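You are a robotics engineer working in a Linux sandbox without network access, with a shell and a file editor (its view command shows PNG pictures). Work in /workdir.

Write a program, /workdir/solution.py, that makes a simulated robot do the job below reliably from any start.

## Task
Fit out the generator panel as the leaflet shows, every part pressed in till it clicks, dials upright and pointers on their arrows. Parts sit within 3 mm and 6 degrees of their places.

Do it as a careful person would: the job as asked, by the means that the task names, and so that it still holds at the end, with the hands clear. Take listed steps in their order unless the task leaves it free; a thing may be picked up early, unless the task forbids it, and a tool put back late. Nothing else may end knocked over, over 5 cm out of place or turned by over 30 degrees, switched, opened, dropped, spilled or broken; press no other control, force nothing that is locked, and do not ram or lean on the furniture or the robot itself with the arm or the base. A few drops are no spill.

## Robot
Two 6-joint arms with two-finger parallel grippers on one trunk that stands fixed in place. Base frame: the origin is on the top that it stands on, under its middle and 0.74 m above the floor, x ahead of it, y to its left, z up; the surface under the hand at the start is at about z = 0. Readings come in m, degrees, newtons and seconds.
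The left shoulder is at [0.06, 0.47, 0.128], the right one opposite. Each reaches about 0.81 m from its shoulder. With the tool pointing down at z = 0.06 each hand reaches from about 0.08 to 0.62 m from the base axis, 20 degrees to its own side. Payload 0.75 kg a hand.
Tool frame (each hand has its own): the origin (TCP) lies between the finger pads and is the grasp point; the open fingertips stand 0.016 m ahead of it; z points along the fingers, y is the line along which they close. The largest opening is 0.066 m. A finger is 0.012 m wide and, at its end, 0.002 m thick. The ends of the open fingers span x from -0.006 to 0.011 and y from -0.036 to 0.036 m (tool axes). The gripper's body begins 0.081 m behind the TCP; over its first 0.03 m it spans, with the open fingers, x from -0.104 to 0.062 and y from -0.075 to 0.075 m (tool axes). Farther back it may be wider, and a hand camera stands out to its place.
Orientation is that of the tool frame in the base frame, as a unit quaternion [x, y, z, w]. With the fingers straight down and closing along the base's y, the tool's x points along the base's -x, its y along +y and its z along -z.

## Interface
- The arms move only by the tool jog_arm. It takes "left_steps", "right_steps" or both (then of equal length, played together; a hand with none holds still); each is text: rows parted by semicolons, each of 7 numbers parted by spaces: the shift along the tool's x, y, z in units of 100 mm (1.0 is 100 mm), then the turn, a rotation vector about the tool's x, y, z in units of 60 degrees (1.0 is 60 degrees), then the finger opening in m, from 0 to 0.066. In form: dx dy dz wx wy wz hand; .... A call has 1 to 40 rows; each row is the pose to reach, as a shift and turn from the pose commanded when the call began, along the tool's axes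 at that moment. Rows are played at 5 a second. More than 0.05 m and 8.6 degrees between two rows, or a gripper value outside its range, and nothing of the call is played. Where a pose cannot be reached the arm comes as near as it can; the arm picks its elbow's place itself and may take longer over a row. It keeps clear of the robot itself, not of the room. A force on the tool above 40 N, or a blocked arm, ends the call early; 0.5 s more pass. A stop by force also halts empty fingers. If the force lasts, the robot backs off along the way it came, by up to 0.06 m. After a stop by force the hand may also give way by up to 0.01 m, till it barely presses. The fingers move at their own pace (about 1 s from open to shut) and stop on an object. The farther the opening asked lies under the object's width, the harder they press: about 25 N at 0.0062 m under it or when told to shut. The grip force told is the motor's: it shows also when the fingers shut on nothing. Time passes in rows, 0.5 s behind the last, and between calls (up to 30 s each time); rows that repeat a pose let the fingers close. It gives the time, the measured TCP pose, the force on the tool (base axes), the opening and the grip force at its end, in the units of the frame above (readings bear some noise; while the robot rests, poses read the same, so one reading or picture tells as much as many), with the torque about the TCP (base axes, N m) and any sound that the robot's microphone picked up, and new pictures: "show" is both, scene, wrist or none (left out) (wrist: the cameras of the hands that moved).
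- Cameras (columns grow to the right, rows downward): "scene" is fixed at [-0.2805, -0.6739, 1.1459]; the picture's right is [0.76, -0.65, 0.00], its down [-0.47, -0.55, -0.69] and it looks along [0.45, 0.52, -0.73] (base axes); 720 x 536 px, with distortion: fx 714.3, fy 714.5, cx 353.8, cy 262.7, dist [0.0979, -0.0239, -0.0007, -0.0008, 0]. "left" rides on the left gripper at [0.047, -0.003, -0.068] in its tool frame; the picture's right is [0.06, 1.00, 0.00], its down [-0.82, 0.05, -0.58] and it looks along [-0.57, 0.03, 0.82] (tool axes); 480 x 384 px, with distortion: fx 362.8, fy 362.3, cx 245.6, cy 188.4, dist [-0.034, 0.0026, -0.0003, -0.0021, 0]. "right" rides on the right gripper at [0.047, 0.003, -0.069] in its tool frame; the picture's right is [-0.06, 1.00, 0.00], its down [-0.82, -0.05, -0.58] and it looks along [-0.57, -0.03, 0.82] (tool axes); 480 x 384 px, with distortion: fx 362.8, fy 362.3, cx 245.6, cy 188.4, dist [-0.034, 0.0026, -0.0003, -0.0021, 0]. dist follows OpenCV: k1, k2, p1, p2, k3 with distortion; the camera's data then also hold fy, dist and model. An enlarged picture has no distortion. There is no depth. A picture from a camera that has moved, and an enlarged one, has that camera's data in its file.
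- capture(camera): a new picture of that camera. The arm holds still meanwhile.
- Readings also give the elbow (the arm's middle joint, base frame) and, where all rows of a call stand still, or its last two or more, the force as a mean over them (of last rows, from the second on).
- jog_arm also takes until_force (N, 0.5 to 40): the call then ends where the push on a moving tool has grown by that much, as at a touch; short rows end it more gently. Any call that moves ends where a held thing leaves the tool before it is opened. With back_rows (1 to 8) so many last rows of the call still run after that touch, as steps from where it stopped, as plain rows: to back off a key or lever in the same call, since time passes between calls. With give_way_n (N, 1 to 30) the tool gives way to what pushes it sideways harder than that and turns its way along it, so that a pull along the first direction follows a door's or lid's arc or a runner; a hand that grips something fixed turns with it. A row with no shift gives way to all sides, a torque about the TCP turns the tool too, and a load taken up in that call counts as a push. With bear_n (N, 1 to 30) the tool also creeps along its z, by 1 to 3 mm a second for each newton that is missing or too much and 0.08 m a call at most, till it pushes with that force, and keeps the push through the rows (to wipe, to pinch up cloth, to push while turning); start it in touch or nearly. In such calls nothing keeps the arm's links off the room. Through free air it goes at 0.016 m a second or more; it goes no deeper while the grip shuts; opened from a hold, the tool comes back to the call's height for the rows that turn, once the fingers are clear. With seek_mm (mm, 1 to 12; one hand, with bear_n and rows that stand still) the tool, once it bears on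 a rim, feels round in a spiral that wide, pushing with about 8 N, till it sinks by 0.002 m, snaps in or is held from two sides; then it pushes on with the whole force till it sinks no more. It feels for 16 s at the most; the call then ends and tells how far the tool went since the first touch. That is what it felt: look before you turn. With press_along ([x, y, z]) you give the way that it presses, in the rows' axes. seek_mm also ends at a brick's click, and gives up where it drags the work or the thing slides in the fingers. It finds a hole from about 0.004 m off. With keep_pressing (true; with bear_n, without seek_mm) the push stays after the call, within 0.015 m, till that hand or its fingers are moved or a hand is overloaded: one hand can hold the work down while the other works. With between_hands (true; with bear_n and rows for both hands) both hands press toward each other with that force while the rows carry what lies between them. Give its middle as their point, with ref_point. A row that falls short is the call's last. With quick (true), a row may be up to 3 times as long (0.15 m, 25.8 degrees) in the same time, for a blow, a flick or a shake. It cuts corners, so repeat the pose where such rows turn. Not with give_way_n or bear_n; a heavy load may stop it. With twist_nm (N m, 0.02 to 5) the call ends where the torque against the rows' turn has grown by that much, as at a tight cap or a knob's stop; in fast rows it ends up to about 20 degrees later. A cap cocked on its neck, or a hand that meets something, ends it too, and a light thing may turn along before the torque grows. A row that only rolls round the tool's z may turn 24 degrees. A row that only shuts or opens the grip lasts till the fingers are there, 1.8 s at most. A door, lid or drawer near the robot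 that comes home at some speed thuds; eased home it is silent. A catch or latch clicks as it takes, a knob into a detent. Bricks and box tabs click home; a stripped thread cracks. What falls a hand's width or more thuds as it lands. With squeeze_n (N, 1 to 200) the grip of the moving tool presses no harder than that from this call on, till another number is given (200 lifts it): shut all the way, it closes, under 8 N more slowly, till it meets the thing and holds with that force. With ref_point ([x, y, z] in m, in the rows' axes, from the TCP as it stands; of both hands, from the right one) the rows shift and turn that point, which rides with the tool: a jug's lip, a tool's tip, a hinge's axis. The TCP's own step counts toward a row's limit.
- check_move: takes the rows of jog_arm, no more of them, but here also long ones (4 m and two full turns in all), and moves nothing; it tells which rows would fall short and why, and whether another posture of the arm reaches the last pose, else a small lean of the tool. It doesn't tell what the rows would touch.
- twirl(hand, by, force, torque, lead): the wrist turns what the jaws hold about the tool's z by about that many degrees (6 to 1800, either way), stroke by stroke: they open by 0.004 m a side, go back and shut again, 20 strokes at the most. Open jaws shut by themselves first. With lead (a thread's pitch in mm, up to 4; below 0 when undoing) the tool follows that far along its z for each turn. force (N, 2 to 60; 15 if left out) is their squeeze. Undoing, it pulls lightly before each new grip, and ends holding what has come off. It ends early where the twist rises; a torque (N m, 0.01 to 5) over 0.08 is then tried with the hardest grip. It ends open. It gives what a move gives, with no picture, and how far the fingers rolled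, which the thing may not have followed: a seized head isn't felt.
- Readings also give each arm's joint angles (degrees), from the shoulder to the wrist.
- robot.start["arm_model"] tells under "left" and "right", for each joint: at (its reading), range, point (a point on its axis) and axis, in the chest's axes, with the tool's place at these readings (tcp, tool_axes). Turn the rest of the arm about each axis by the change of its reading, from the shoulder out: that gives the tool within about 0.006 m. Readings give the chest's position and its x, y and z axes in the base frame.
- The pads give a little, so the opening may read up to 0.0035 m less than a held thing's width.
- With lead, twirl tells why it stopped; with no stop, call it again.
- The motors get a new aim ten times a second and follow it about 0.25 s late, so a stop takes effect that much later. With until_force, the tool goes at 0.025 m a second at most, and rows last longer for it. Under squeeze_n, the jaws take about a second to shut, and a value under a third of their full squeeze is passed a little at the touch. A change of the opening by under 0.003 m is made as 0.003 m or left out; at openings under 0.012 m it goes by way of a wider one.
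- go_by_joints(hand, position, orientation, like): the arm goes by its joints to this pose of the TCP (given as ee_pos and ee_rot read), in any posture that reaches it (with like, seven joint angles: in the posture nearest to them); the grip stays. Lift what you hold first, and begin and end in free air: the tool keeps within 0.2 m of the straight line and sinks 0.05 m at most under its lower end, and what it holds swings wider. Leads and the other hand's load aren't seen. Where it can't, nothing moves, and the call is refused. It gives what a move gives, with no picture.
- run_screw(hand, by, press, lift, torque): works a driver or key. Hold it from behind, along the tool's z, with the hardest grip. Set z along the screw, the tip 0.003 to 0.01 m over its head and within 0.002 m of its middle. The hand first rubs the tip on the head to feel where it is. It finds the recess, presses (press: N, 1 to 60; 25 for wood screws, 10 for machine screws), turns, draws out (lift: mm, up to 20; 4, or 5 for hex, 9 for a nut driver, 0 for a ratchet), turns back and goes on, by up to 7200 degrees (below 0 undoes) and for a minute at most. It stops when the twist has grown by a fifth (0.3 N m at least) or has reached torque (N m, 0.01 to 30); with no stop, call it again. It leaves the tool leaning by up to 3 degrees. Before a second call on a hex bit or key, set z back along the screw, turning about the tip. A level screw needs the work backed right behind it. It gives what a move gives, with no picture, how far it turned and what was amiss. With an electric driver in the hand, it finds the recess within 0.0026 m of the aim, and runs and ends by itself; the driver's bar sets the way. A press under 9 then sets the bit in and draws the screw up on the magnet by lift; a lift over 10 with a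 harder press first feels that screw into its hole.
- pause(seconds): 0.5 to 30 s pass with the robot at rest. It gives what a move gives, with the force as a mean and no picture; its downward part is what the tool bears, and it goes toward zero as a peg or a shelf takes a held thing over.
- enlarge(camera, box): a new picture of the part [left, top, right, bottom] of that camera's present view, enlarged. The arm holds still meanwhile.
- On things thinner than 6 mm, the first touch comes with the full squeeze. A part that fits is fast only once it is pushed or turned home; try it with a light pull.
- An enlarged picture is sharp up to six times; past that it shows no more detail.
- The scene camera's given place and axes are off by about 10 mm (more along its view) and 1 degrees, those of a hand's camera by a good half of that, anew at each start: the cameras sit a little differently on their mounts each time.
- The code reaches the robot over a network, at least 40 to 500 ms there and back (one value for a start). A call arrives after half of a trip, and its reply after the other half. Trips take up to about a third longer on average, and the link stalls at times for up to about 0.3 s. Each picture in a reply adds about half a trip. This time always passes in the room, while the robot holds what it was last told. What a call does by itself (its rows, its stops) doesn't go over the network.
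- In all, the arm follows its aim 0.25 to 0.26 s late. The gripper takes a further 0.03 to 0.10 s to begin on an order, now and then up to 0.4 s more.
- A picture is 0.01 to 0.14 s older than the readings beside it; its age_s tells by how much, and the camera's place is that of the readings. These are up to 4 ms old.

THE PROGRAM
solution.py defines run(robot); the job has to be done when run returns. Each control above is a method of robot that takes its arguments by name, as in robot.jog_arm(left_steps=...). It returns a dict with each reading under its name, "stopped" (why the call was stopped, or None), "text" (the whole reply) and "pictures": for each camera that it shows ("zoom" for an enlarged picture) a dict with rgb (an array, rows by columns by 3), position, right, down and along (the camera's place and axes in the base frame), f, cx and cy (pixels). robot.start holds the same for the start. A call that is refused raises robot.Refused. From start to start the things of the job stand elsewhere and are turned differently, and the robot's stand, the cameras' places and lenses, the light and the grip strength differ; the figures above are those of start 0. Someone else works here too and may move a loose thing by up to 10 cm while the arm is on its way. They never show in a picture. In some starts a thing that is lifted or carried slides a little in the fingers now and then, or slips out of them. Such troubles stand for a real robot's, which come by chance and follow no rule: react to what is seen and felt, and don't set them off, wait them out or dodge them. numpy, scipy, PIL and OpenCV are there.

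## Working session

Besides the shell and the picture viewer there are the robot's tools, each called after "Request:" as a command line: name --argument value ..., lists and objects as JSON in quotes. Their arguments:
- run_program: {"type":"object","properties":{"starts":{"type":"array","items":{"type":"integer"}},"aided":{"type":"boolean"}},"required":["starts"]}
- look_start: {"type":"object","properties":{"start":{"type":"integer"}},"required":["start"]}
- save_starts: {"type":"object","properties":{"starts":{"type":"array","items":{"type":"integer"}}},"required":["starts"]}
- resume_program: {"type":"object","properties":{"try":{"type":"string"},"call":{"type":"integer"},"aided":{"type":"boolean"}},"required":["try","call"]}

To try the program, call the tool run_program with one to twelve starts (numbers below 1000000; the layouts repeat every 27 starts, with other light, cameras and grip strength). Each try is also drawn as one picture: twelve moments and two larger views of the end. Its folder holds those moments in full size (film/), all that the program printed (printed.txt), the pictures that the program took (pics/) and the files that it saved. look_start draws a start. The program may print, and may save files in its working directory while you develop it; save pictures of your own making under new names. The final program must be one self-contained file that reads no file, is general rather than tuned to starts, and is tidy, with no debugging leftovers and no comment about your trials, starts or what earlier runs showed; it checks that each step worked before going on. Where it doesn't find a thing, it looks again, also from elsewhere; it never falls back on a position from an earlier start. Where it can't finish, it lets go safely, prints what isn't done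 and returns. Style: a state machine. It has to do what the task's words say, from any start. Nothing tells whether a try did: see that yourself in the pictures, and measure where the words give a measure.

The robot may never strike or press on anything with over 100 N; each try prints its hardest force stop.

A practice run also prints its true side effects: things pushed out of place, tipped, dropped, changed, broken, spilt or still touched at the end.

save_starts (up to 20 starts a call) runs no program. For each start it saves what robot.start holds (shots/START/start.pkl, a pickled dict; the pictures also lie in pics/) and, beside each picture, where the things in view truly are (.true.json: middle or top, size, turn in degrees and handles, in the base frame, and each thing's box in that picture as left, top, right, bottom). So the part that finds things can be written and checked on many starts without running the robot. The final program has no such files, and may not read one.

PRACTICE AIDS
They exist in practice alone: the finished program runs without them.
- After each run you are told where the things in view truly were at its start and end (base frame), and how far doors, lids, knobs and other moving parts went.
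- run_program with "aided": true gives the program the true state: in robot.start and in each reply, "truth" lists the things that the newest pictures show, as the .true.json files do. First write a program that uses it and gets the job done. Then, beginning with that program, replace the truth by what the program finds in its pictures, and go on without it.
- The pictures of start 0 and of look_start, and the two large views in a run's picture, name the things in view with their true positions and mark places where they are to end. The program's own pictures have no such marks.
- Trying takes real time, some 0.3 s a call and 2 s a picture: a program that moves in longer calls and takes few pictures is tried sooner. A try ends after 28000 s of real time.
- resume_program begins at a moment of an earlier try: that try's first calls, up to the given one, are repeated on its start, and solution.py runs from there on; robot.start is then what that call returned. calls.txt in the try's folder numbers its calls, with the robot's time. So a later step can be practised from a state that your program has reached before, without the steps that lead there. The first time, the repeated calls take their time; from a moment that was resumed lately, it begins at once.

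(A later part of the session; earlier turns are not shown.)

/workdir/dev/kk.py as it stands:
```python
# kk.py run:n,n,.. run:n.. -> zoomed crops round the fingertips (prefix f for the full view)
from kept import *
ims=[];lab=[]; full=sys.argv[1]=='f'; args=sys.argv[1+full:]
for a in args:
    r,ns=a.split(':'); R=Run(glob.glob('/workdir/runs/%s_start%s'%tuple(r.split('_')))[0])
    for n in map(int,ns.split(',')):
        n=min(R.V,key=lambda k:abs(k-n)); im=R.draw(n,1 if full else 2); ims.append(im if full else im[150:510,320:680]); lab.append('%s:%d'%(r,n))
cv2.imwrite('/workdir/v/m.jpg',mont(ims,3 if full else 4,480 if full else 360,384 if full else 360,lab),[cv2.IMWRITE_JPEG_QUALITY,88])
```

```bash
cd /workdir; awk '/^\[385 /{f=1} /^\[413 /{f=0} f' runs/031_start2/log.txt | cut -c1-230; cd dev; python3 kk.py f 031_2:388,391,399,403,408 028_2:396 031_26:1632 031_2:235 031_12:104
```

```text
[385 619s] verify True paint 0.29 share 0.80 [-0.26 -0.06 -0.32  0.23 -0.07 -0.  ]
[385 619s] == choose bulb cpu 62
[385 619s] == examine bulb cpu 62
[387 622s] study left [('bulb', 0.25, 0.0)]
[387 622s] == pick bulb cpu 62
[387 622s] leg bulb [160. -96.   6.] 0.0 right lean -45 roll 0 w 13+16 gap 6.0 [ 0.29 -0.03  0.  ] [0. 0. 1.]
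[391 634s] confirm share 0.92 paint 0.38 [ 0.16  0.73 -0.08 -0.   -0.   -6.01]
[395 639s]    < jog_arm stopped in row 2 (right hand): the force on the tool passed its limit at 40 N (the readings are from after the stop); the commanded pose is now the measured one
[396 640s] PRINT Trouble: the right arm was halted: stopped in row 2 (right hand): the force on the tool passed its limit at 40 N (the readings are from after the stop); the commanded pose is now the measured one
[396 640s] == recover bulb cpu 63
[399 644s] == choose bulb cpu 63
[399 644s] == examine bulb cpu 63
[401 648s] study right [('bulb', 0.31, 0.0)]
[401 648s] == pick bulb cpu 64
[401 648s] leg bulb [159. -95.   6.] 0.0 right lean -45 roll 0 w 13+16 gap 5.0 [ 0.29 -0.03  0.  ] [0. 0. 1.]
[403 653s] confirm share 0.00 paint 0.00 [ 3.95  4.78 -3.44  0.   -0.   -9.  ]
[403 653s] PRINT Trouble: the bulb does not show where it was
[403 653s] == recover bulb cpu 65
[406 657s] == choose bulb cpu 65
[406 657s] == examine bulb cpu 65
[408 661s] study right [('bulb', 0.23, -0.0)]
[410 666s] study right [('bulb', 0.36, 0.0)]
[410 666s] == pick bulb cpu 66
[410 666s] leg bulb [160. -96.   6.] 0.0 right lean -10 roll 0 w 13+16 gap 22.3 [ 0.26 -0.12  0.  ] [0. 1. 0.]
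[412 669s] confirm share 0.78 paint 0.68 [-0.43 -0.1  -0.2  -0.   -0.01  0.56]
[416 674s] at grasp [ 0.63 -0.4   0.57 -0.08  0.12 -0.09]
[418 676s] grip share 0.83 [ 0.34  0.08  0.31 -0.01  0.26 -0.17] opening 11.5
[421 679s] hold 29 share 0.93 [ 0.09 -0.05 -0.17  0.02 -0.07  0.08] opening 11.5
[421 679s] == set_down bulb cpu 67
[425 688s] hold 29 share 1.00 [-0.07 -0.03  0.07  0.01 -0.09  0.08] opening 11.5
[428 691s] hold 29 share 1.00 [-0.01 -0.01  0.    0.01 -0.1   0.05] opening 11.5
[430 693s] at landing [-0.84 -0.57  0.9  -0.06  0.11  0.02] tilt 89.9
[433 697s] == examine bulb cpu 68
[435 699s] study right [('bulb', 0.46, 0.0)]
[435 699s] == pick bulb cpu 69
[435 699s] leg bulb [ 261. -124.    6.] 0.0 left lean -50 roll 0 w 13+16 gap 14.7 [0.2  0.33 0.  ] [0. 0. 1.]
[438 710s] confirm share 0.82 paint 0.19 [ 1.86  0.2  -0.47 -0.   -0.   -0.43]
[442 716s] at grasp [ 0.41 -0.2   0.31 -0.22 -0.02 -0.07]
[444 718s] grip share 0.83 [ 0.3  -0.19 -0.27  0.08 -0.15  0.28] opening 11.2
[447 721s] hold 29 share 0.86 [ 0.01  0.08 -0.06 -0.18 -0.04 -0.15] opening 11.2
[447 721s] == set_down bulb cpu 69
[450 727s] hold 29 share 0.86 [-0.05 -0.01  0.09 -0.04  0.14 -0.03] opening 11.2
[453 730s] hold 29 share 0.69 [-0.07 -0.07  0.19  0.08  0.02  0.07] opening 11.2
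[455 732s] at landing [-0.76  1.27  0.9   0.29  0.37 -0.04] tilt 0.5
[458 736s] == examine bulb cpu 70
[460 739s] study left [('red lens', 0.63, 1.0), ('bulb', 0.45, 1.0)]
[460 739s] == pick bulb cpu 70
[460 739s] leg bulb [199. 329.  12.] 1.0 left lean 5 roll 0 w 13+16 gap 24.0 None [0. 0. 1.]
[462 743s] confirm share 0.90 paint 0.44 [-0.57  0.22 -0.21  0.    0.    0.  ]
[466 748s] at grasp [-0.46  0.21 -0.18 -0.1   0.08 -0.21]
[468 750s] grip share 0.94 [ 0.17  0.06  0.76 -0.06 -0.04 -0.02] opening 11.5
[471 753s] hold 27 share 1.00 [ 0.06 -0.02 -0.07  0.02  0.06  0.  ] opening 11.5
[471 753s] == insert bulb cpu 71
[473 756s] hold 27 share 0.96 [ 0.02 -0.04  0.12  0.1   0.23  0.01] opening 11.5
[473 756s] panel share 0.77 [-0.8  -0.   -0.    0.13  0.51 -0.07]
[476 758s] hold 27 share 1.00 [ 0.01  0.04 -0.06 -0.09 -0.02 -0.01] opening 11.5
[476 758s] panel share 0.80 [ 0.03  0.02 -0.85 -0.26  0.2  -0.01]
[479 762s] at mouth [ 0.12 -0.47  0.02 -0.    0.2  -0.25]
[480 764s] dipped 7.1 [ 0.51 -0.16  0.16  0.1  -0.21  0.27]
[481 764s] hold 27 share 0.78 [ 0.12 -0.01 -0.15 -0.    0.07  0.  ] opening 11.5
[481 764s] panel share 0.73 [ 0.04 -0.15  0.33 -0.   -0.29 -0.03]
[481 764s] entered 6.9 [-0.31  0.16  3.06] tilt 0.6
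[481 764s] == press bulb cpu 72
[481 764s] askew 0.0
[483 766s] lowered 0.7
[484 768s]    < jog_arm heard: snap
[484 768s] bear 12 [-0.    0.34 -0.94] drift [-0.19 -0.29 -1.36 -0.58 -0.04 -0.11] [2.3, -5.2, 20.0]
[485 769s] pressed True short -0.6
[488 773s] == verify bulb cpu 72
[489 773s] verify True paint 0.31 share 0.80 [-0.05  0.08 -0.22  0.02 -0.2  -0.  ]
[489 773s] == choose bulb cpu 72
[489 773s] == examine bulb cpu 72
[491 777s] study left [('orange lens', 0.6, 1.0), ('grey knob', 0.52, 1.0), ('bulb', 0.37, 0.0)]
[491 777s] == pick bulb cpu 73
[491 777s] leg bulb [326. -61.   6.] 0.0 right lean -20 roll 0 w 13+16 gap 12.0 [ 0.29 -0.12  0.  ] [0. 1. 0.]
[494 787s] confirm share 0.82 paint 0.59 [-0.39 -2.1  -0.7  -0.01  0.    0.88]
[498 792s] at grasp [-1.01  0.38  0.1  -0.18  0.12  0.16]
[500 793s] grip share 0.89 [ 0.52  0.07  0.67 -0.01  0.29 -0.11] opening 11.8
[503 796s] hold 28 share 1.00 [ 0.04 -0.04 -0.06  0.03 -0.04  0.07] opening 11.8
[503 796s] == set_down bulb cpu 74
[506 803s] hold 28 share 1.00 [ 0.03 -0.03 -0.03  0.03  0.08  0.08] opening 11.8
[509 806s] hold 28 share 0.96 [-0.02 -0.01  0.02  0.01 -0.05  0.02] opening 11.8
[511 808s] at landing [ 0.72 -0.41  0.55  0.07  0.21 -0.04] tilt 90.1
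[514 812s] == pick bulb cpu 75
[514 812s] leg bulb [ 289. -126.    6.] 0.0 left lean -50 roll 0 w 13+16 gap 12.0 [0.47 0.36 0.  ] [0. 0. 1.]
[517 822s] confirm share 0.79 paint 0.34 [ 3.91  0.05 -0.51 -0.   -0.    0.21]
[521 828s] at grasp [ 0.1   2.86 -3.42  0.74  0.3   0.12]
[522 829s] at grasp [ 0.32  1.25 -0.57  0.42  0.12 -0.05]
[524 830s] grip share 0.91 [ 0.51  0.15 -0.45 -0.15 -0.08 -0.52] opening 11.5
[527 834s] hold 28 share 0.96 [-0.01 -0.03  0.    0.05 -0.03  0.05] opening 11.5
[527 834s] == set_down bulb cpu 75
[529 839s] hold 28 share 0.96 [-0.1  -0.02  0.14  0.06 -0.01  0.05] opening 11.5
[532 842s] hold 28 share 0.82 [-0.06 -0.    0.2   0.01  0.1   0.01] opening 11.5
[534 844s] at landing [-1.05 -1.31  1.08 -0.14  0.21 -0.34] tilt 0.3
[537 848s] == pick bulb cpu 76
[537 848s] leg bulb [472. 362.  12.] 1.0 left lean -0 roll 0 w 13+16 gap 24.0 None [0. 0. 1.]
[539 851s] confirm share 0.78 paint 0.50 [ 1.6  -1.24 -0.62  0.    0.02 -0.  ]
[543 857s] at grasp [0.2  0.68 0.58 0.13 0.1  0.05]
[545 858s] grip share 0.71 [-0.53  0.01  1.73 -0.11 -0.52 -0.  ] opening 11.8
[548 861s] hold 26 share 1.00 [ 0.02 -0.01 -0.06  0.02 -0.07  0.  ] opening 11.8
[548 861s] == insert bulb cpu 76
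[551 869s] hold 26 share 0.92 [ 0.09 -0.04 -0.1   0.04  0.11  0.  ] opening 11.8
[551 869s] panel share 0.84 [-1.11  0.55  0.06 -0.14  0.49 -0.09]
[554 872s] hold 26 share 1.00 [ 0.06  0.01 -0.11 -0.02  0.02 -0.  ] opening 11.8
[554 872s] panel share 0.82 [-0.06 -0.1  -0.23  0.13  0.06 -0.  ]
[557 875s] at mouth [ 0.78 -0.51  1.25  0.26 -0.05 -0.28]
[558 876s] dipped 8.0 [ 0.31  0.26  0.95  0.26  0.04 -0.33]
[559 876s] hold 26 share 0.91 [-2.11  0.02  0.5  -0.04 -4.27 -0.  ] opening 11.8
[559 876s] panel share 0.76 [ 0.15 -0.   -0.01  0.16 -0.02 -0.07]
[559 876s] entered 8.4 [1.87 0.08 1.57] tilt 4.2
[559 876s] == press bulb cpu 77
[559 876s] askew 0.0
[561 879s] lowered 0.9
[562 882s]    < jog_arm heard: snap
[562 882s] bear 12 [-0.14  0.32 -0.94] drift [ 0.03 -0.1  -2.03 -0.34 -0.12 -0.02] [1.9, -2.2, 15.7]
[563 882s] pressed True short -1.1
[566 886s] == verify bulb cpu 77
[567 886s] verify True paint 0.32 share 0.79 [ 0.01 -0.02 -0.56  0.25  0.08 -0.  ]
[567 886s] == choose bulb cpu 77
[567 886s] == examine bulb cpu 77
[569 890s] study left [('green button', 0.5, 0.1), ('bulb', 0.41, 0.0)]
[569 890s] == pick bulb cpu 78
[569 890s] leg bulb [389. 510.   6.] 0.0 left lean -45 roll 0 w 13+16 gap 17.8 [0.29 0.27 0.  ] [0. 0. 1.]
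[572 897s] confirm share 0.87 paint 0.48 [ 2.37  0.97 -2.23 -0.01  0.    1.77]
[576 902s] at grasp [ 0.44  0.5   0.28 -0.06  0.06 -0.01]
[578 904s] grip share 0.80 [ 0.01 -0.03  1.07 -0.04  0.04 -0.16] opening 11.5
[581 907s] == set_down bulb cpu 79
[589 919s] at landing [-0.11  0.87  0.5   0.35  0.38  0.36] tilt 0.5
[592 923s] == pick bulb cpu 79
[592 923s] leg bulb [289. 267.  12.] 1.0 left lean -0 roll 0 w 13+16 gap 24.0 None [0. 0. 1.]
[595 930s] confirm share 0.82 paint 0.56 [ 0.38  0.12 -0.38 -0.    0.01  0.  ]
[599 935s] at grasp [-0.05 -0.36  0.62 -0.1  -0.21 -0.02]
[601 936s] grip share 0.91 [-0.48  0.01  1.35 -0.05 -0.2  -0.  ] opening 11.8
[604 939s] hold 28 share 0.93 [ 0.04 -0.01 -0.07  0.01 -0.02  0.  ] opening 11.8
[604 939s] == insert bulb cpu 80
[606 944s] hold 28 share 0.89 [ 0.02  0.03  0.16 -0.07  0.23 -0.  ] opening 11.8
[606 944s] panel share 0.89 [-0.72  1.2   0.68 -0.11  0.86 -0.2 ]
[609 947s] hold 28 share 0.96 [ 0.02 -0.01 -0.    0.01  0.02 -0.  ] opening 11.8
[609 947s] panel share 0.86 [-0.27 -0.03 -0.17  0.11  0.02 -0.04]
[612 950s] at mouth [-0.7  -0.87 -0.33 -0.16  0.06 -0.06]
[613 952s] dipped 2.3 [-1.04  0.73 -4.7   0.07  0.17 -0.02]
[614 955s] sought 7.8
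[615 955s] hold 28 share 0.75 [-0.03  0.01  0.06 -0.08  0.02 -0.  ] opening 11.8
[615 955s] panel share 0.81 [-0.    0.58  0.09 -0.12 -0.01 -0.13]
[615 955s] entered 8.1 [-0.09 -0.17  1.89] tilt 0.3
[615 955s] == press bulb cpu 80
[615 955s] askew 0.0
[617 958s] lowered 0.5
[618 960s]    < jog_arm heard: snap
[618 960s] bear 12 [-0.15  0.27 -0.95] drift [-0.09 -0.04 -2.13 -0.67 -0.59  0.07] [5.2, -7.5, 16.1]
[619 961s] pressed True short -1.6
[622 965s] == verify bulb cpu 80
[623 965s] verify True paint 0.28 share 0.81 [-0.15 -0.1  -0.9   0.45 -0.17 -0.  ]
[623 965s] == choose white lens cpu 80
[623 965s] == examine white lens cpu 80
[625 970s] study left [('white lens', 0.59, 1.0)]
[625 970s] == pick white lens cpu 81
[625 970s] leg white lens [470.  34.  14.] 1.0 left lean 10 roll 0 w 28+16 gap 24.0 None [0. 0. 1.]
[629 983s] confirm share 0.90 paint 0.38 [ 1.94 -0.38 -0.48 -0.02  0.03 -0.  ]
[633 988s] at grasp [-0.17 -0.01  0.25  0.05  0.01 -0.01]
[635 990s] grip share 0.84 [-0.18  0.03  0.57 -0.18 -0.07 -0.13] opening 26.5
[638 993s] hold 43 share 1.00 [-0.02 -0.03  0.06  0.09 -0.02  0.02] opening 26.5
[638 993s] == insert white lens cpu 82
[641 1002s] hold 43 share 0.95 [-0.11  0.01 -0.02 -0.05 -0.09 -0.01] opening 26.5
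[641 1002s] panel share 0.80 [-1.12 -0.77 -0.12  0.15  0.42 -0.03]
[644 1004s] hold 43 share 0.98 [-0.01  0.   -0.01 -0.04 -0.05 -0.01] opening 26.5
[644 1004s] panel share 0.76 [-0.03  0.12 -0.56 -0.07  0.18 -0.01]
[647 1008s] at mouth [-0.08 -0.36 -0.65 -0.01  0.03  0.28]
[648 1010s] dipped 7.6 [-0.48  0.43  0.62 -0.28 -0.13 -0.31]
[649 1010s] hold 43 share 0.93 [-0.01  0.01  0.02 -0.04 -0.02 -0.01] opening 26.5
[649 1010s] panel share 0.70 [-0.21 -0.35  0.55 -0.02 -0.46  0.07]
[649 1010s] entered 7.1 [0.77 0.23 2.44] tilt 0.7
[649 1010s] == press white lens cpu 83
[649 1010s] askew 0.0
[651 1012s] lowered 0.8
[652 1014s] bear 12 [ 0.15  0.41 -0.9 ] drift [-0.09  0.13 -0.25 -0.34  0.23  0.13] [1.3, -1.5, 16.5]
[653 1017s]    < jog_arm heard: snap
[653 1017s] bear 18 [ 0.15  0.41 -0.9 ] drift [-0.11  0.97 -1.49 -0.8   0.34  0.03] [0.0, -3.0, 25.3]
[654 1018s] pressed True short -0.5
[657 1022s] == verify white lens cpu 83
[658 1022s] verify True paint 0.53 share 0.88 [ 0.25 -0.03  0.12 -0.28  0.    0.  ]
[658 1022s] == choose green lens cpu 83
[658 1022s] == examine green lens cpu 83
[660 1025s] study left [('green lens', 0.64, 1.0), ('black knob', 0.61, 1.0)]
[660 1025s] == pick green lens cpu 84
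[660 1025s] leg green lens [286. 389.  14.] 1.0 left lean 5 roll 0 w 28+16 gap 24.0 None [0. 0. 1.]
[662 1028s] confirm share 0.86 paint 0.67 [-0.02 -0.01 -0.63  0.01  0.01  0.  ]
[666 1033s] at grasp [0.58 0.88 0.31 0.18 0.35 0.12]
[668 1035s] grip share 0.98 [-0.15  0.06  0.41 -0.21  0.09 -0.07] opening 26.7
[671 1038s] hold 42 share 0.93 [-0.01  0.1   0.16 -0.24  0.12 -0.02] opening 26.7
[671 1038s] == insert green lens cpu 84
[673 1041s] hold 42 share 0.83 [ 0.14 -0.04 -0.11  0.08  0.25  0.01] opening 26.7
[673 1041s] panel share 0.84 [-0.92 -0.34 -0.18  0.67  0.53  0.12]
[676 1044s] hold 42 share 0.90 [-0.07 -0.04  0.04  0.06 -0.02  0.01] opening 26.7
[676 1044s] panel share 0.79 [ 0.15  0.28 -0.11  0.5  -0.11  0.11]
[679 1048s] at mouth [-0.55 -0.68  0.07 -0.19  0.13  0.02]
[680 1049s] dipped 5.9 [-0.63  0.17 -1.13 -0.3  -0.02 -0.04]
[681 1049s] hold 42 share 0.88 [-0.18  0.06  0.18 -0.05  0.3  -0.  ] opening 26.7
[681 1049s] panel share 0.64 [-0.15 -0.09 -1.03 -1.03  0.2  -0.14]
[681 1049s] entered 5.5 [0.8  0.01 3.98] tilt 1.4
[681 1049s] == press green lens cpu 85
[681 1049s] askew 0.0
[683 1052s] lowered 0.5
[684 1054s]    < jog_arm heard: snap
[684 1054s] bear 12 [-0.03  0.35 -0.93] drift [-0.31  0.6  -1.35 -0.68 -0.13  0.11] [1.7, -4.1, 21.9]
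[685 1055s] pressed True short -0.8
[688 1059s] == verify green lens cpu 85
[689 1059s] verify True paint 0.47 share 0.95 [ 0.49  0.42 -1.68 -0.16 -0.4   0.  ]
[689 1059s] == choose orange lens cpu 85
[689 1059s] == examine orange lens cpu 85
[691 1064s] study left [('orange lens', 0.61, 1.0), ('grey knob', 0.5, 1.0), ('blue button', 0.31, 0.1)]
[691 1064s] == pick orange lens cpu 86
[691 1064s] leg orange lens [372. -62.  15.] 1.0 left lean 15 roll 0 w 28+16 gap 12.3 None [0. 0. 1.]
[693 1067s] confirm share 0.89 paint 0.65 [ 0.48 -0.1   0.26 -0.01  0.02 -0.  ]
[697 1072s] at grasp [-0.32  0.17 -1.54 -0.01  0.17 -0.21]
[698 1073s] at grasp [ 1.3   0.36  1.66  0.33 -0.27  0.38]
[700 1075s] grip share 0.81 [-0.17  0.08  1.07 -0.2   0.24 -0.21] opening 26.7
[703 1078s] hold 56 share 0.95 [ 0.04 -0.04 -0.01  0.07  0.11  0.02] opening 26.7
[703 1078s] == insert orange lens cpu 87
[705 1082s] hold 56 share 0.91 [-0.24 -0.02 -0.01  0.05 -0.2   0.01] opening 26.7
[705 1082s] panel share 0.76 [-0.77  0.5   0.07 -0.37  0.43 -0.28]
[708 1085s] hold 56 share 0.95 [-0.02 -0.03  0.1   0.19  0.07  0.05] opening 26.7
[708 1085s] panel share 0.83 [-0.2  -0.05 -0.65  0.08  0.72 -0.06]
[711 1089s] at mouth [-0.14 -0.69 -0.19  0.13  0.   -0.21]
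[712 1090s] dipped 7.1 [ 0.35 -0.05  0.14 -0.17 -0.04  0.01]
[713 1090s] hold 56 share 0.96 [-0.13  0.01 -0.03  0.06 -0.33  0.01] opening 26.7
[713 1090s] panel share 0.76 [ 0.04 -0.13  0.02  0.12  0.1   0.02]
[713 1090s] entered 7.1 [0.01 0.42 2.4 ] tilt 0.3
[713 1090s] == press orange lens cpu 87
[713 1090s] askew 0.0
[715 1093s] lowered 0.1
[716 1095s]    < jog_arm heard: snap
[716 1095s] bear 12 [ 0.16  0.33 -0.93] drift [-0.19 -0.39 -1.25 -0.33  0.11  0.14] [4.3, -4.5, 18.3]
[717 1096s] pressed True short -0.9
[720 1100s] == verify orange lens cpu 87
[721 1100s] verify True paint 0.44 share 0.92 [ 0.45 -0.37 -1.48 -0.18 -0.57 -0.  ]
[721 1100s] == choose red lens cpu 87
[721 1100s] == examine red lens cpu 87
[723 1103s] study left [('red lens', 0.54, 1.0)]
[723 1103s] == pick red lens cpu 88
[723 1103s] leg red lens [133. 319.  15.] 1.0 left lean 5 roll 0 w 28+16 gap 17.0 None [0. 0. 1.]
[725 1109s] confirm share 0.93 paint 0.60 [ 0.64  0.22 -0.02  0.01  0.    0.  ]
[729 1114s] at grasp [-0.51  0.6  -0.16 -0.22  0.28 -0.1 ]
< truncated lines 244-307 >
...13.] 0.12 left lean -48 roll 0 w 29+16 gap 21.5 [0.26 0.3  0.  ] [0. 0. 1.]
[813 1231s] confirm share 0.80 paint 0.73 [ 2.13  0.17 -3.34 -0.05 -0.02  0.07]
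[817 1236s] at grasp [-0.27  1.06 -0.49 -0.02 -0.09  0.2 ]
[819 1238s] grip share 0.94 [-0.06  0.1   0.62 -0.03  0.3  -0.09] opening 25.3
[822 1241s] hold 32 share 0.94 [ 0.01 -0.01 -0.01  0.02 -0.    0.01] opening 25.3
[822 1241s] == set_down green button cpu 95
[825 1247s] hold 32 share 0.88 [-0.01  0.03  0.06  0.03  0.03  0.02] opening 25.3
[828 1250s] hold 32 share 0.84 [ 0.   -0.02  0.05  0.01  0.05  0.01] opening 25.3
[830 1252s] at landing [-0.07  0.23  1.68 -0.01  0.09  0.19] tilt 0.1
[833 1256s] == pick green button cpu 95
[833 1256s] leg green button [260. 300.  16.] 1.0 left lean 10 roll 0 w 29+16 gap 24.0 None [0. 0. 1.]
[835 1259s] confirm share 0.81 paint 0.74 [-0.4   0.15 -0.81  0.   -0.   -0.  ]
[839 1264s] at grasp [ 0.37  0.64  0.8  -0.13 -0.48  0.09]
[841 1266s] grip share 0.85 [-0.23  0.04  1.18 -0.08  0.25 -0.06] opening 25.3
[844 1269s] hold 54 share 0.96 [ 0.11  0.06 -0.27 -0.09  0.01 -0.02] opening 25.3
[844 1269s] == insert green button cpu 95
[846 1272s] hold 54 share 1.00 [ 0.02  0.07 -0.11 -0.11  0.09 -0.02] opening 25.0
[846 1272s] panel share 0.84 [-0.43 -0.68 -1.36 -0.28  0.59 -0.04]
[849 1275s] hold 54 share 1.00 [-0.05 -0.02  0.06  0.01 -0.01  0.  ] opening 25.0
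[849 1275s] panel share 0.80 [ 0.09 -0.05  0.36 -0.25 -1.05 -0.11]
[852 1279s] at mouth [-0.06 -0.25 -1.35  0.01  0.12 -0.04]
[853 1280s] dipped 1.8 [-0.41 -0.01 -5.22  0.37  0.04  0.1 ]
[854 1284s] sought 6.9
[855 1284s] hold 54 share 0.98 [-0.13 -0.05  0.04  0.1  -0.25  0.02] opening 25.0
[855 1284s] panel share 0.70 [ 0.07  0.03  0.04 -0.26  0.3  -0.06]
[855 1284s] entered 7.9 [ 0.03  0.62 12.12] tilt 0.5
[855 1284s] == press green button cpu 96
[855 1284s] askew 0.0
[857 1286s] lowered 1.1
[858 1289s]    < jog_arm heard: snap
[858 1289s] bear 12 [ 0.06  0.39 -0.92] drift [ 0.07 -0.18 -1.85 -0.46  0.07  0.25] [1.6, -5.5, 18.6]
[859 1290s] pressed True short -0.6
[862 1294s] == verify green button cpu 96
[863 1294s] verify True paint 0.51 share 0.78 [ 0.24  0.05 -1.07 -0.23 -0.36 -0.  ]
[863 1294s] == choose red button cpu 96
[863 1294s] == examine red button cpu 96
[867 1305s] study right [('red button', 0.46, 0.1)]
[867 1305s] == pick red button cpu 97
[867 1305s] leg red button [584. -49.  14.] 0.12 right lean -45 roll 0 w 33+16 gap 14.7 [ 0.2  -0.12  0.  ] [0.7  0.7  0.12]
[870 1314s] confirm share 0.79 paint 0.71 [-0.73 -1.73 -1.88 -0.01 -0.01 -0.  ]
[874 1320s] at grasp [-0.49 -0.29  0.83  0.03  0.27  0.07]
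[876 1321s] grip share 0.75 [-1.15 -0.32  1.36  0.04  0.    1.43] opening 31.8
[879 1324s] hold 74 share 0.95 [-0.15 -0.05  0.26  0.01  0.01 -0.11] opening 31.8
[879 1324s] == set_down red button cpu 98
[882 1332s] hold 74 share 0.91 [-0.02  0.03 -0.03 -0.16 -0.04  0.05] opening 31.8
[885 1335s] hold 74 share 0.89 [-0.05 -0.01  0.18 -0.09 -0.03 -0.03] opening 31.8
[887 1337s] at landing [ 0.92  1.1   1.89  0.35 -0.41 -0.15] tilt 39.1
[890 1341s] == examine red button cpu 98
[892 1344s] study right [('red button', 0.44, 0.1), ('grey knob', 0.36, 1.0)]
[894 1347s] study right [('red button', 0.46, 0.1)]
[894 1347s] == pick red button cpu 100
[894 1347s] leg red button [ 181. -125.   14.] 0.12 right lean -3 roll 0 w 29+16 gap 17.9 [ 0.29 -0.12  0.  ] [0.   0.99 0.12]
[896 1352s] confirm share 0.71 paint 0.76 [-0.06  0.01 -1.41  0.01 -0.03 -0.04]
[900 1357s] at grasp [ 0.09  0.72  0.61 -0.03  0.11 -0.13]
[902 1359s] grip share 0.83 [-0.6   0.02  1.57 -0.    0.3  -0.08] opening 25.3
[905 1362s] hold 66 share 1.00 [ 0.12 -0.01 -0.13  0.01  0.03  0.03] opening 25.3
[905 1362s] == set_down red button cpu 101
[908 1367s] hold 66 share 0.98 [-0.03 -0.09 -0.08  0.02 -0.11  0.11] opening 25.3
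[911 1370s] hold 66 share 0.95 [-0.01  0.01  0.01  0.   -0.01  0.  ] opening 25.3
[913 1372s] at landing [0.   0.13 1.65 0.06 0.24 0.3 ] tilt 83.1
[916 1377s] == pick red button cpu 101
[916 1377s] leg red button [ 290. -132.   14.] 0.12 left lean -43 roll 0 w 29+16 gap 17.0 [0.32 0.48 0.  ] [0. 0. 1.]
[919 1387s] confirm share 0.87 paint 0.46 [ 1.49  0.36 -2.28 -0.03 -0.    0.33]
[923 1392s] at grasp [ 1.17  1.31 -0.86  0.19 -0.28  0.1 ]
[924 1393s] at grasp [ 0.45 -0.41  2.08 -0.25  0.15  0.11]
[926 1395s] grip share 0.91 [-0.63  0.07 -0.13 -0.01 -0.36 -0.03] opening 25.3
[929 1398s] hold 44 share 0.91 [ 0.1   0.03 -0.11 -0.03  0.01 -0.03] opening 25.3
[929 1398s] == set_down red button cpu 102
[931 1404s] hold 44 share 0.95 [ 0.26  0.01 -0.23 -0.02  0.17 -0.02] opening 25.3
[934 1407s] hold 44 share 0.98 [ 0.01  0.   -0.   -0.02  0.01 -0.02] opening 25.3
[936 1409s] at landing [ 0.22 -0.13  1.02  0.17  0.06 -0.05] tilt 0.2
[939 1413s] == pick red button cpu 102
[939 1413s] leg red button [321. 477.  16.] 1.0 left lean 5 roll 0 w 29+16 gap 24.0 None [0. 0. 1.]
[941 1417s] confirm share 0.80 paint 0.76 [-0.63  1.13 -1.29  0.   -0.01 -0.  ]
[945 1422s] at grasp [-0.85  0.77  0.13 -0.25  0.17 -0.01]
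[947 1424s] grip share 0.84 [-0.1  -0.08  1.5   0.18  0.29  0.06] opening 25.3
[950 1427s] hold 63 share 0.90 [-0.04 -0.01 -0.06 -0.03 -0.13 -0.  ] opening 25.3
[950 1427s] == insert red button cpu 103
[952 1432s] hold 63 share 0.90 [ 0.    0.   -0.07 -0.    0.22 -0.  ] opening 25.3
[952 1432s] panel share 0.84 [-0.57 -0.16 -0.68  0.94  0.49 -0.16]
[955 1435s] hold 63 share 0.92 [-0.05 -0.01  0.03  0.04 -0.07  0.  ] opening 25.3
[955 1435s] panel share 0.86 [-0.25  0.26 -0.09  0.28  0.19 -0.04]
[958 1438s] at mouth [ 0.41 -0.15  0.27 -0.19 -0.22 -0.16]
[959 1440s] dipped 7.2 [-0.5  -0.29  0.18  0.28  0.09 -0.3 ]
[960 1440s] hold 63 share 0.79 [-0.01  0.09 -0.03 -0.16 -0.04 -0.01] opening 25.3
[960 1440s] panel share 0.66 [-0.47 -1.27  0.91 -0.6  -0.01 -0.33]
[960 1440s] entered 8.6 [ 1.04  1.22 11.39] tilt 0.6
[960 1440s] == press red button cpu 103
[960 1440s] askew 0.0
[962 1443s] lowered 0.2
[963 1445s]    < jog_arm heard: snap
[963 1445s] bear 12 [-0.05  0.34 -0.94] drift [-0.09  0.72 -1.14 -0.3   0.13 -0.02] [1.4, -3.6, 14.4]
[964 1446s] pressed True short -0.8
[967 1450s] == verify red button cpu 103
[968 1450s] verify True paint 0.59 share 0.74 [ 0.12  0.43 -0.44  0.25  0.5   0.  ]
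[968 1450s] == choose yellow button cpu 104
[968 1450s] == examine yellow button cpu 104
[971 1457s] study left [('yellow button', 0.47, 0.1)]
[971 1457s] == pick yellow button cpu 104
[971 1457s] leg yellow button [178. 547.  14.] 0.12 left lean -42 roll -15 w 29+16 gap 13.1 [0.35 0.45 0.  ] [-0.26 -0.96  0.12]
[975 1471s] confirm share 0.84 paint 0.49 [ 2.52  1.4  -2.32  0.02 -0.02 -0.17]
[979 1476s] at grasp [-0.21  0.41 -0.36  0.03  0.12 -0.  ]
[981 1478s] grip share 0.82 [-0.57 -0.56  1.25 -0.21 -0.13 -1.21] opening 25.5
[984 1481s] hold 55 share 1.00 [-0.01 -0.06  0.04 -0.08 -0.04 -0.12] opening 25.5
[984 1481s] == set_down yellow button cpu 105
[986 1484s] hold 55 share 0.89 [-0.04  0.05  0.08  0.03  0.04  0.04] opening 25.5
[989 1486s] hold 55 share 0.84 [ 0.02  0.01 -0.01 -0.06 -0.07 -0.08] opening 25.5
[991 1488s] at landing [-0.02 -1.   -0.43  0.21  0.12 -0.17] tilt 82.8
[994 1493s] == pick yellow button cpu 106
[994 1493s] leg yellow button [353. 460.  14.] 0.12 left lean -48 roll 0 w 29+16 gap 24.0 [0.29 0.33 0.  ] [0. 0. 1.]
[997 1502s] confirm share 0.84 paint 0.77 [-1.48 -1.5  -3.69  0.03 -0.01  1.43]
[1001 1507s] at grasp [-0.71 -0.9   0.73  0.03  0.1  -0.21]
[1002 1508s] at grasp [-0.33 -0.86  1.13 -0.07  0.15 -0.1 ]
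[1004 1510s] grip share 0.97 [-0.57  0.25  0.89 -0.07  0.2  -0.21] opening 25.5
[1007 1513s] hold 34 share 1.00 [-0.1  -0.02  0.14  0.    0.03  0.  ] opening 25.5
[1007 1513s] == set_down yellow button cpu 106
[1009 1518s] hold 34 share 0.97 [ 0.11  0.03 -0.15  0.01 -0.    0.01] opening 25.5
[1012 1520s] hold 34 share 1.00 [ 0.02 -0.01  0.03  0.01  0.06  0.01] opening 25.5
[1014 1523s] at landing [ 0.59  0.04  0.86  0.25 -0.09  0.19] tilt 0.3
[1017 1527s] == pick yellow button cpu 106
[1017 1527s] leg yellow button [290. 331.  16.] 1.0 left lean -0 roll 0 w 29+16 gap 24.0 None [0. 0. 1.]
[1020 1533s] confirm share 0.91 paint 0.66 [ 1.77 -1.53 -1.1   0.    0.   -0.  ]
[1024 1538s] at grasp [ 0.03  0.12 -0.21  0.12 -0.1   0.2 ]
[1026 1540s] grip share 0.91 [-0.27 -0.12  0.49  0.28 -0.08 -0.  ] opening 25.3
[1029 1543s] hold 69 share 0.99 [ 0.02  0.   -0.04 -0.02 -0.01 -0.  ] opening 25.3
[1029 1543s] == insert yellow button cpu 107
[1032 1551s] hold 69 share 0.87 [-0.03  0.03  0.27 -0.03  0.24 -0.  ] opening 25.3
[1032 1551s] panel share 0.83 [-0.7   0.58 -0.72  0.94  0.55 -0.21]
[1035 1554s] hold 69 share 0.88 [ 0.07  0.   -0.17 -0.03  0.04 -0.  ] opening 25.3
[1035 1554s] panel share 0.84 [-0.03  0.47  0.19  0.12  0.1  -0.09]
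[1038 1557s] at mouth [ 1.07 -0.27  0.92 -0.05 -0.05  0.04]
[1039 1559s] dipped 4.5 [-0.37  0.1  -2.49 -0.11  0.04 -0.08]
[1040 1562s] sought 6.6
[1041 1562s] hold 69 share 0.77 [-0.15 -0.1   0.42  0.17 -0.03 -0.  ] opening 25.3
[1041 1562s] panel share 0.77 [-0.14 -0.23  0.4  -0.    0.19  0.06]
[1041 1562s] entered 7.3 [ 0.67 -0.48 12.71] tilt 0.4
[1041 1562s] == press yellow button cpu 108
[1041 1562s] askew 0.0
[1043 1565s] lowered 1.5
[1044 1568s]    < jog_arm heard: snap
[1044 1568s] bear 12 [-0.12  0.24 -0.96] drift [-0.05  0.6  -1.31 -0.29 -0.17 -0.28] [3.6, -6.0, 16.2]
[1045 1569s] pressed True short 0.4
[1048 1572s] == verify yellow button cpu 108
[1049 1572s] verify True paint 0.62 share 0.74 [ 0.58 -0.15  0.05 -0.52 -0.33  0.  ]
[1049 1572s] == choose black knob cpu 108
[1049 1572s] == examine black knob cpu 108
[1051 1576s] study left [('black knob', 0.58, 1.0)]
[1051 1576s] == pick black knob cpu 109
[1051 1576s] leg black knob [426. 431.   9.] 1.0 left lean -0 roll 0 w 24+16 gap 24.0 None [0. 0. 1.]
[1053 1581s] confirm share 0.72 paint 0.88 [ 0.2   1.94 -0.85 -0.    0.01 -0.  ]
[1057 1587s] at grasp [-0.54 -0.3  -0.22 -0.03 -0.   -0.19]
[1059 1588s] grip share 0.86 [-0.8  -0.03  2.02  0.07  0.4  -0.  ] opening 24.5
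[1062 1591s] hold 80 share 1.00 [ 0.01 -0.    0.    0.01  0.06  0.  ] opening 24.5
[1062 1591s] == insert black knob cpu 109
[1065 1598s] hold 80 share 0.89 [-0.12  0.03  0.18 -0.05 -0.02  0.  ] opening 24.5
[1065 1598s] face 0.88 turned 2.0
[1065 1598s] panel share 0.81 [ 0.35  0.1  -1.39 -0.7   0.39  0.01]
[1068 1601s] hold 80 share 0.89 [ 0.03 -0.03 -0.16  0.04 -0.08  0.  ] opening 24.5
[1068 1601s] face 0.87 turned 2.0
[1068 1601s] panel share 0.80 [-0.33 -0.35 -0.05 -0.39 -0.02  0.17]
[1071 1605s] at mouth [ 0.13 -0.47 -0.73  0.06 -0.17  0.12]
[1072 1606s] dipped 0.7 [-1.71  1.35 -6.29  0.51  0.41  0.04]
[1073 1610s] sought 0.6
[1074 1610s] hold 80 share 0.77 [-0.73 -0.04 -0.32  0.28 -3.7   0.01] opening 24.5
[1074 1610s] face 0.87 turned -2.5
[1074 1610s] panel share 0.70 [ 0.14  0.11 -0.33 -0.89 -0.46  0.03]
[1074 1610s] entered 1.3 [ 1.33 -1.93 12.7 ] tilt 3.4
[1079 1615s] hold 80 share 0.78 [-0.07 -0.04 -0.    0.2  -0.24  0.  ] opening 24.5
[1079 1615s] face 0.86 turned 0.0
[1079 1615s] panel share 0.74 [-0.21 -0.23  0.11  0.16  0.32  0.12]
[1082 1619s] at mouth [ 0.45 -0.39 -0.53 -0.04  0.01 -0.01]
[1083 1621s] dipped 1.8 [-0.79  0.62 -5.22  0.07  0.24  0.02]
[1084 1625s] sought 9.5
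[1085 1625s] hold 80 share 0.80 [-1.47 -0.05 -0.41  0.33 -6.53  0.04] opening 24.0
[1085 1625s] face 0.89 turned -4.0
[1085 1625s] panel share 0.82 [ 0.53  0.04 -0.6  -0.05 -0.62  0.01]
[1085 1625s] entered 9.6 [-1.03 -0.56  4.37] tilt 7.0
[1090 1630s] hold 80 share 0.75 [ 0.04 -0.05 -0.02  0.24 -0.08  0.04] opening 24.0
[1090 1630s] face 0.88 turned 0.5
[1090 1630s] panel share 0.82 [-0.18  0.03  0.42  0.32  0.27 -0.05]
[1093 1634s] at mouth [ 0.25 -0.48  1.75 -0.15 -0.31  0.14]
[1094 1636s] dipped 1.8 [-0.08 -0.16 -5.21 -0.34 -0.08 -0.23]
[1095 1640s] sought 9.1
[1096 1640s] hold 80 share 0.74 [-1.11  0.02 -0.51  0.14 -5.2   0.01] opening 24.0
[1096 1640s] face 0.91 turned -2.5
[1096 1640s] panel share 0.77 [ 0.08  0.24 -0.04 -0.2  -0.15 -0.01]
[1096 1640s] entered 8.8 [-0.53 -0.56  5.25] tilt 5.5
[1101 1646s] hold 80 share 0.77 [-0.05 -0.02  0.01  0.12 -0.16  0.01] opening 24.0
[1101 1646s] face 0.90 turned -2.0
[1101 1646s] panel share 0.83 [-0.11 -0.18  0.33  0.25  0.19  0.01]
[1104 1650s] at mouth [ 0.12  0.46 -0.8   0.17 -0.13  0.25]
[1105 1652s] dipped 3.0 [-0.06  0.41 -3.96  0.08  0.21 -0.08]
[1106 1656s] sought 8.9
[1107 1656s] hold 80 share 0.76 [ 0.04 -0.01 -0.02  0.01  0.07 -0.03] opening 24.0
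[1107 1656s] face 0.91 turned 0.0
[1107 1656s] panel share 0.83 [-0.11  0.68  0.27  0.31  0.02 -0.21]
[1107 1656s] entered 8.8 [-0.41 -0.25  5.23] tilt 0.2
[1107 1656s] == press black knob cpu 114
[1107 1656s] askew 0.1
[1109 1660s] lowered 2.0
[1110 1662s]    < jog_arm heard: snap
[1110 1662s] bear 12 [-0.34  0.21 -0.92] drift [-0.5   0.12 -1.65 -0.2  -0.61  0.07] [3.1, -7.3, 17.2]
[1111 1663s] pressed True short 0.7
[1114 1667s] == verify black knob cpu 114
[1115 1667s] verify True paint 0.81 share 0.76 [-0.19 -0.06  2.15  0.12 -0.08 -1.  ]
[1115 1667s] == choose grey knob cpu 114
[1115 1667s] == examine grey knob cpu 114
[1117 1670s] study left [('grey knob', 0.41, 1.0)]
[1117 1670s] == pick grey knob cpu 115
[1117 1670s] leg grey knob [ 378. -125.    9.] 1.0 right lean 15 roll 0 w 24+16 gap 13.9 None [0. 0. 1.]
[1122 1685s] confirm share 0.78 paint 0.60 [-2.   -1.95 -0.24 -0.01 -0.02  0.  ]
[1126 1690s] at grasp [ 0.83 -0.63  0.41 -0.02 -0.29 -0.21]
[1128 1691s] grip share 0.79 [ 0.48 -0.01  0.39 -0.04 -0.02 -0.04] opening 25.3
[1131 1694s] hold 65 share 0.83 [-0.02  0.   -0.01  0.   -0.08  0.  ] opening 25.3
[1131 1694s] == insert grey knob cpu 115
[1133 1698s] hold 65 share 0.98 [-0.16 -0.01  0.06  0.04 -0.14  0.01] opening 25.3
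[1133 1698s] face 0.76 turned 3.5
[1133 1698s] panel share 0.72 [-0.31 -0.89  1.07  0.15 -0.38  0.15]
[1136 1700s] hold 65 share 0.98 [-0.02  0.    0.   -0.02 -0.06 -0.01] opening 25.3
[1136 1700s] face 0.76 turned -2.0
[1136 1700s] panel share 0.86 [ 0.38  0.21 -2.03  0.   -0.61 -0.19]
[1139 1704s] at mouth [-0.11 -2.26 -9.99 -0.94  0.59 -0.12]
[1140 1706s] dipped 1.8 [ 0.14 -1.22 -5.17 -0.51  0.29 -0.15]
[1141 1709s] sought 9.5
[1142 1709s] hold 65 share 0.98 [ 0.08  0.03 -0.08 -0.07  0.24 -0.02] opening 25.3
[1142 1709s] face 0.78 turned -0.5
[1142 1709s] panel share 0.79 [ 0.12  0.08 -0.73 -0.17 -0.18 -0.27]
[1142 1709s] entered 9.0 [0.5  0.16 5.04] tilt 0.1
[1142 1709s] == press grey knob cpu 116
[1142 1709s] askew -0.2
[1144 1712s] lowered 2.4
[1145 1714s] bear 12 [-0.27 -0.11 -0.96] drift [-0.11  0.11 -0.09  0.21 -0.14  0.03] [4.7, 15.0, 16.2]
[1146 1717s]    < jog_arm heard: snap
[1146 1717s] bear 18 [-0.27 -0.11 -0.96] drift [-0.27 -0.38 -1.55  1.27 -0.97 -0.06] [5.7, 14.0, 22.0]
[1147 1718s] pressed True short 1.0
[1150 1722s] == verify grey knob cpu 117
[1151 1722s] verify True paint 0.76 share 0.85 [-0.18  0.26 -1.33 -0.02  0.29 -0.  ]
[1151 1722s] == choose  cpu 117
[1151 1722s] == finish  cpu 117
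[1153 1729s] PRINT All parts are in.
[1153 1729s] real 2177 s, cpu 117 s, 273 MB
```

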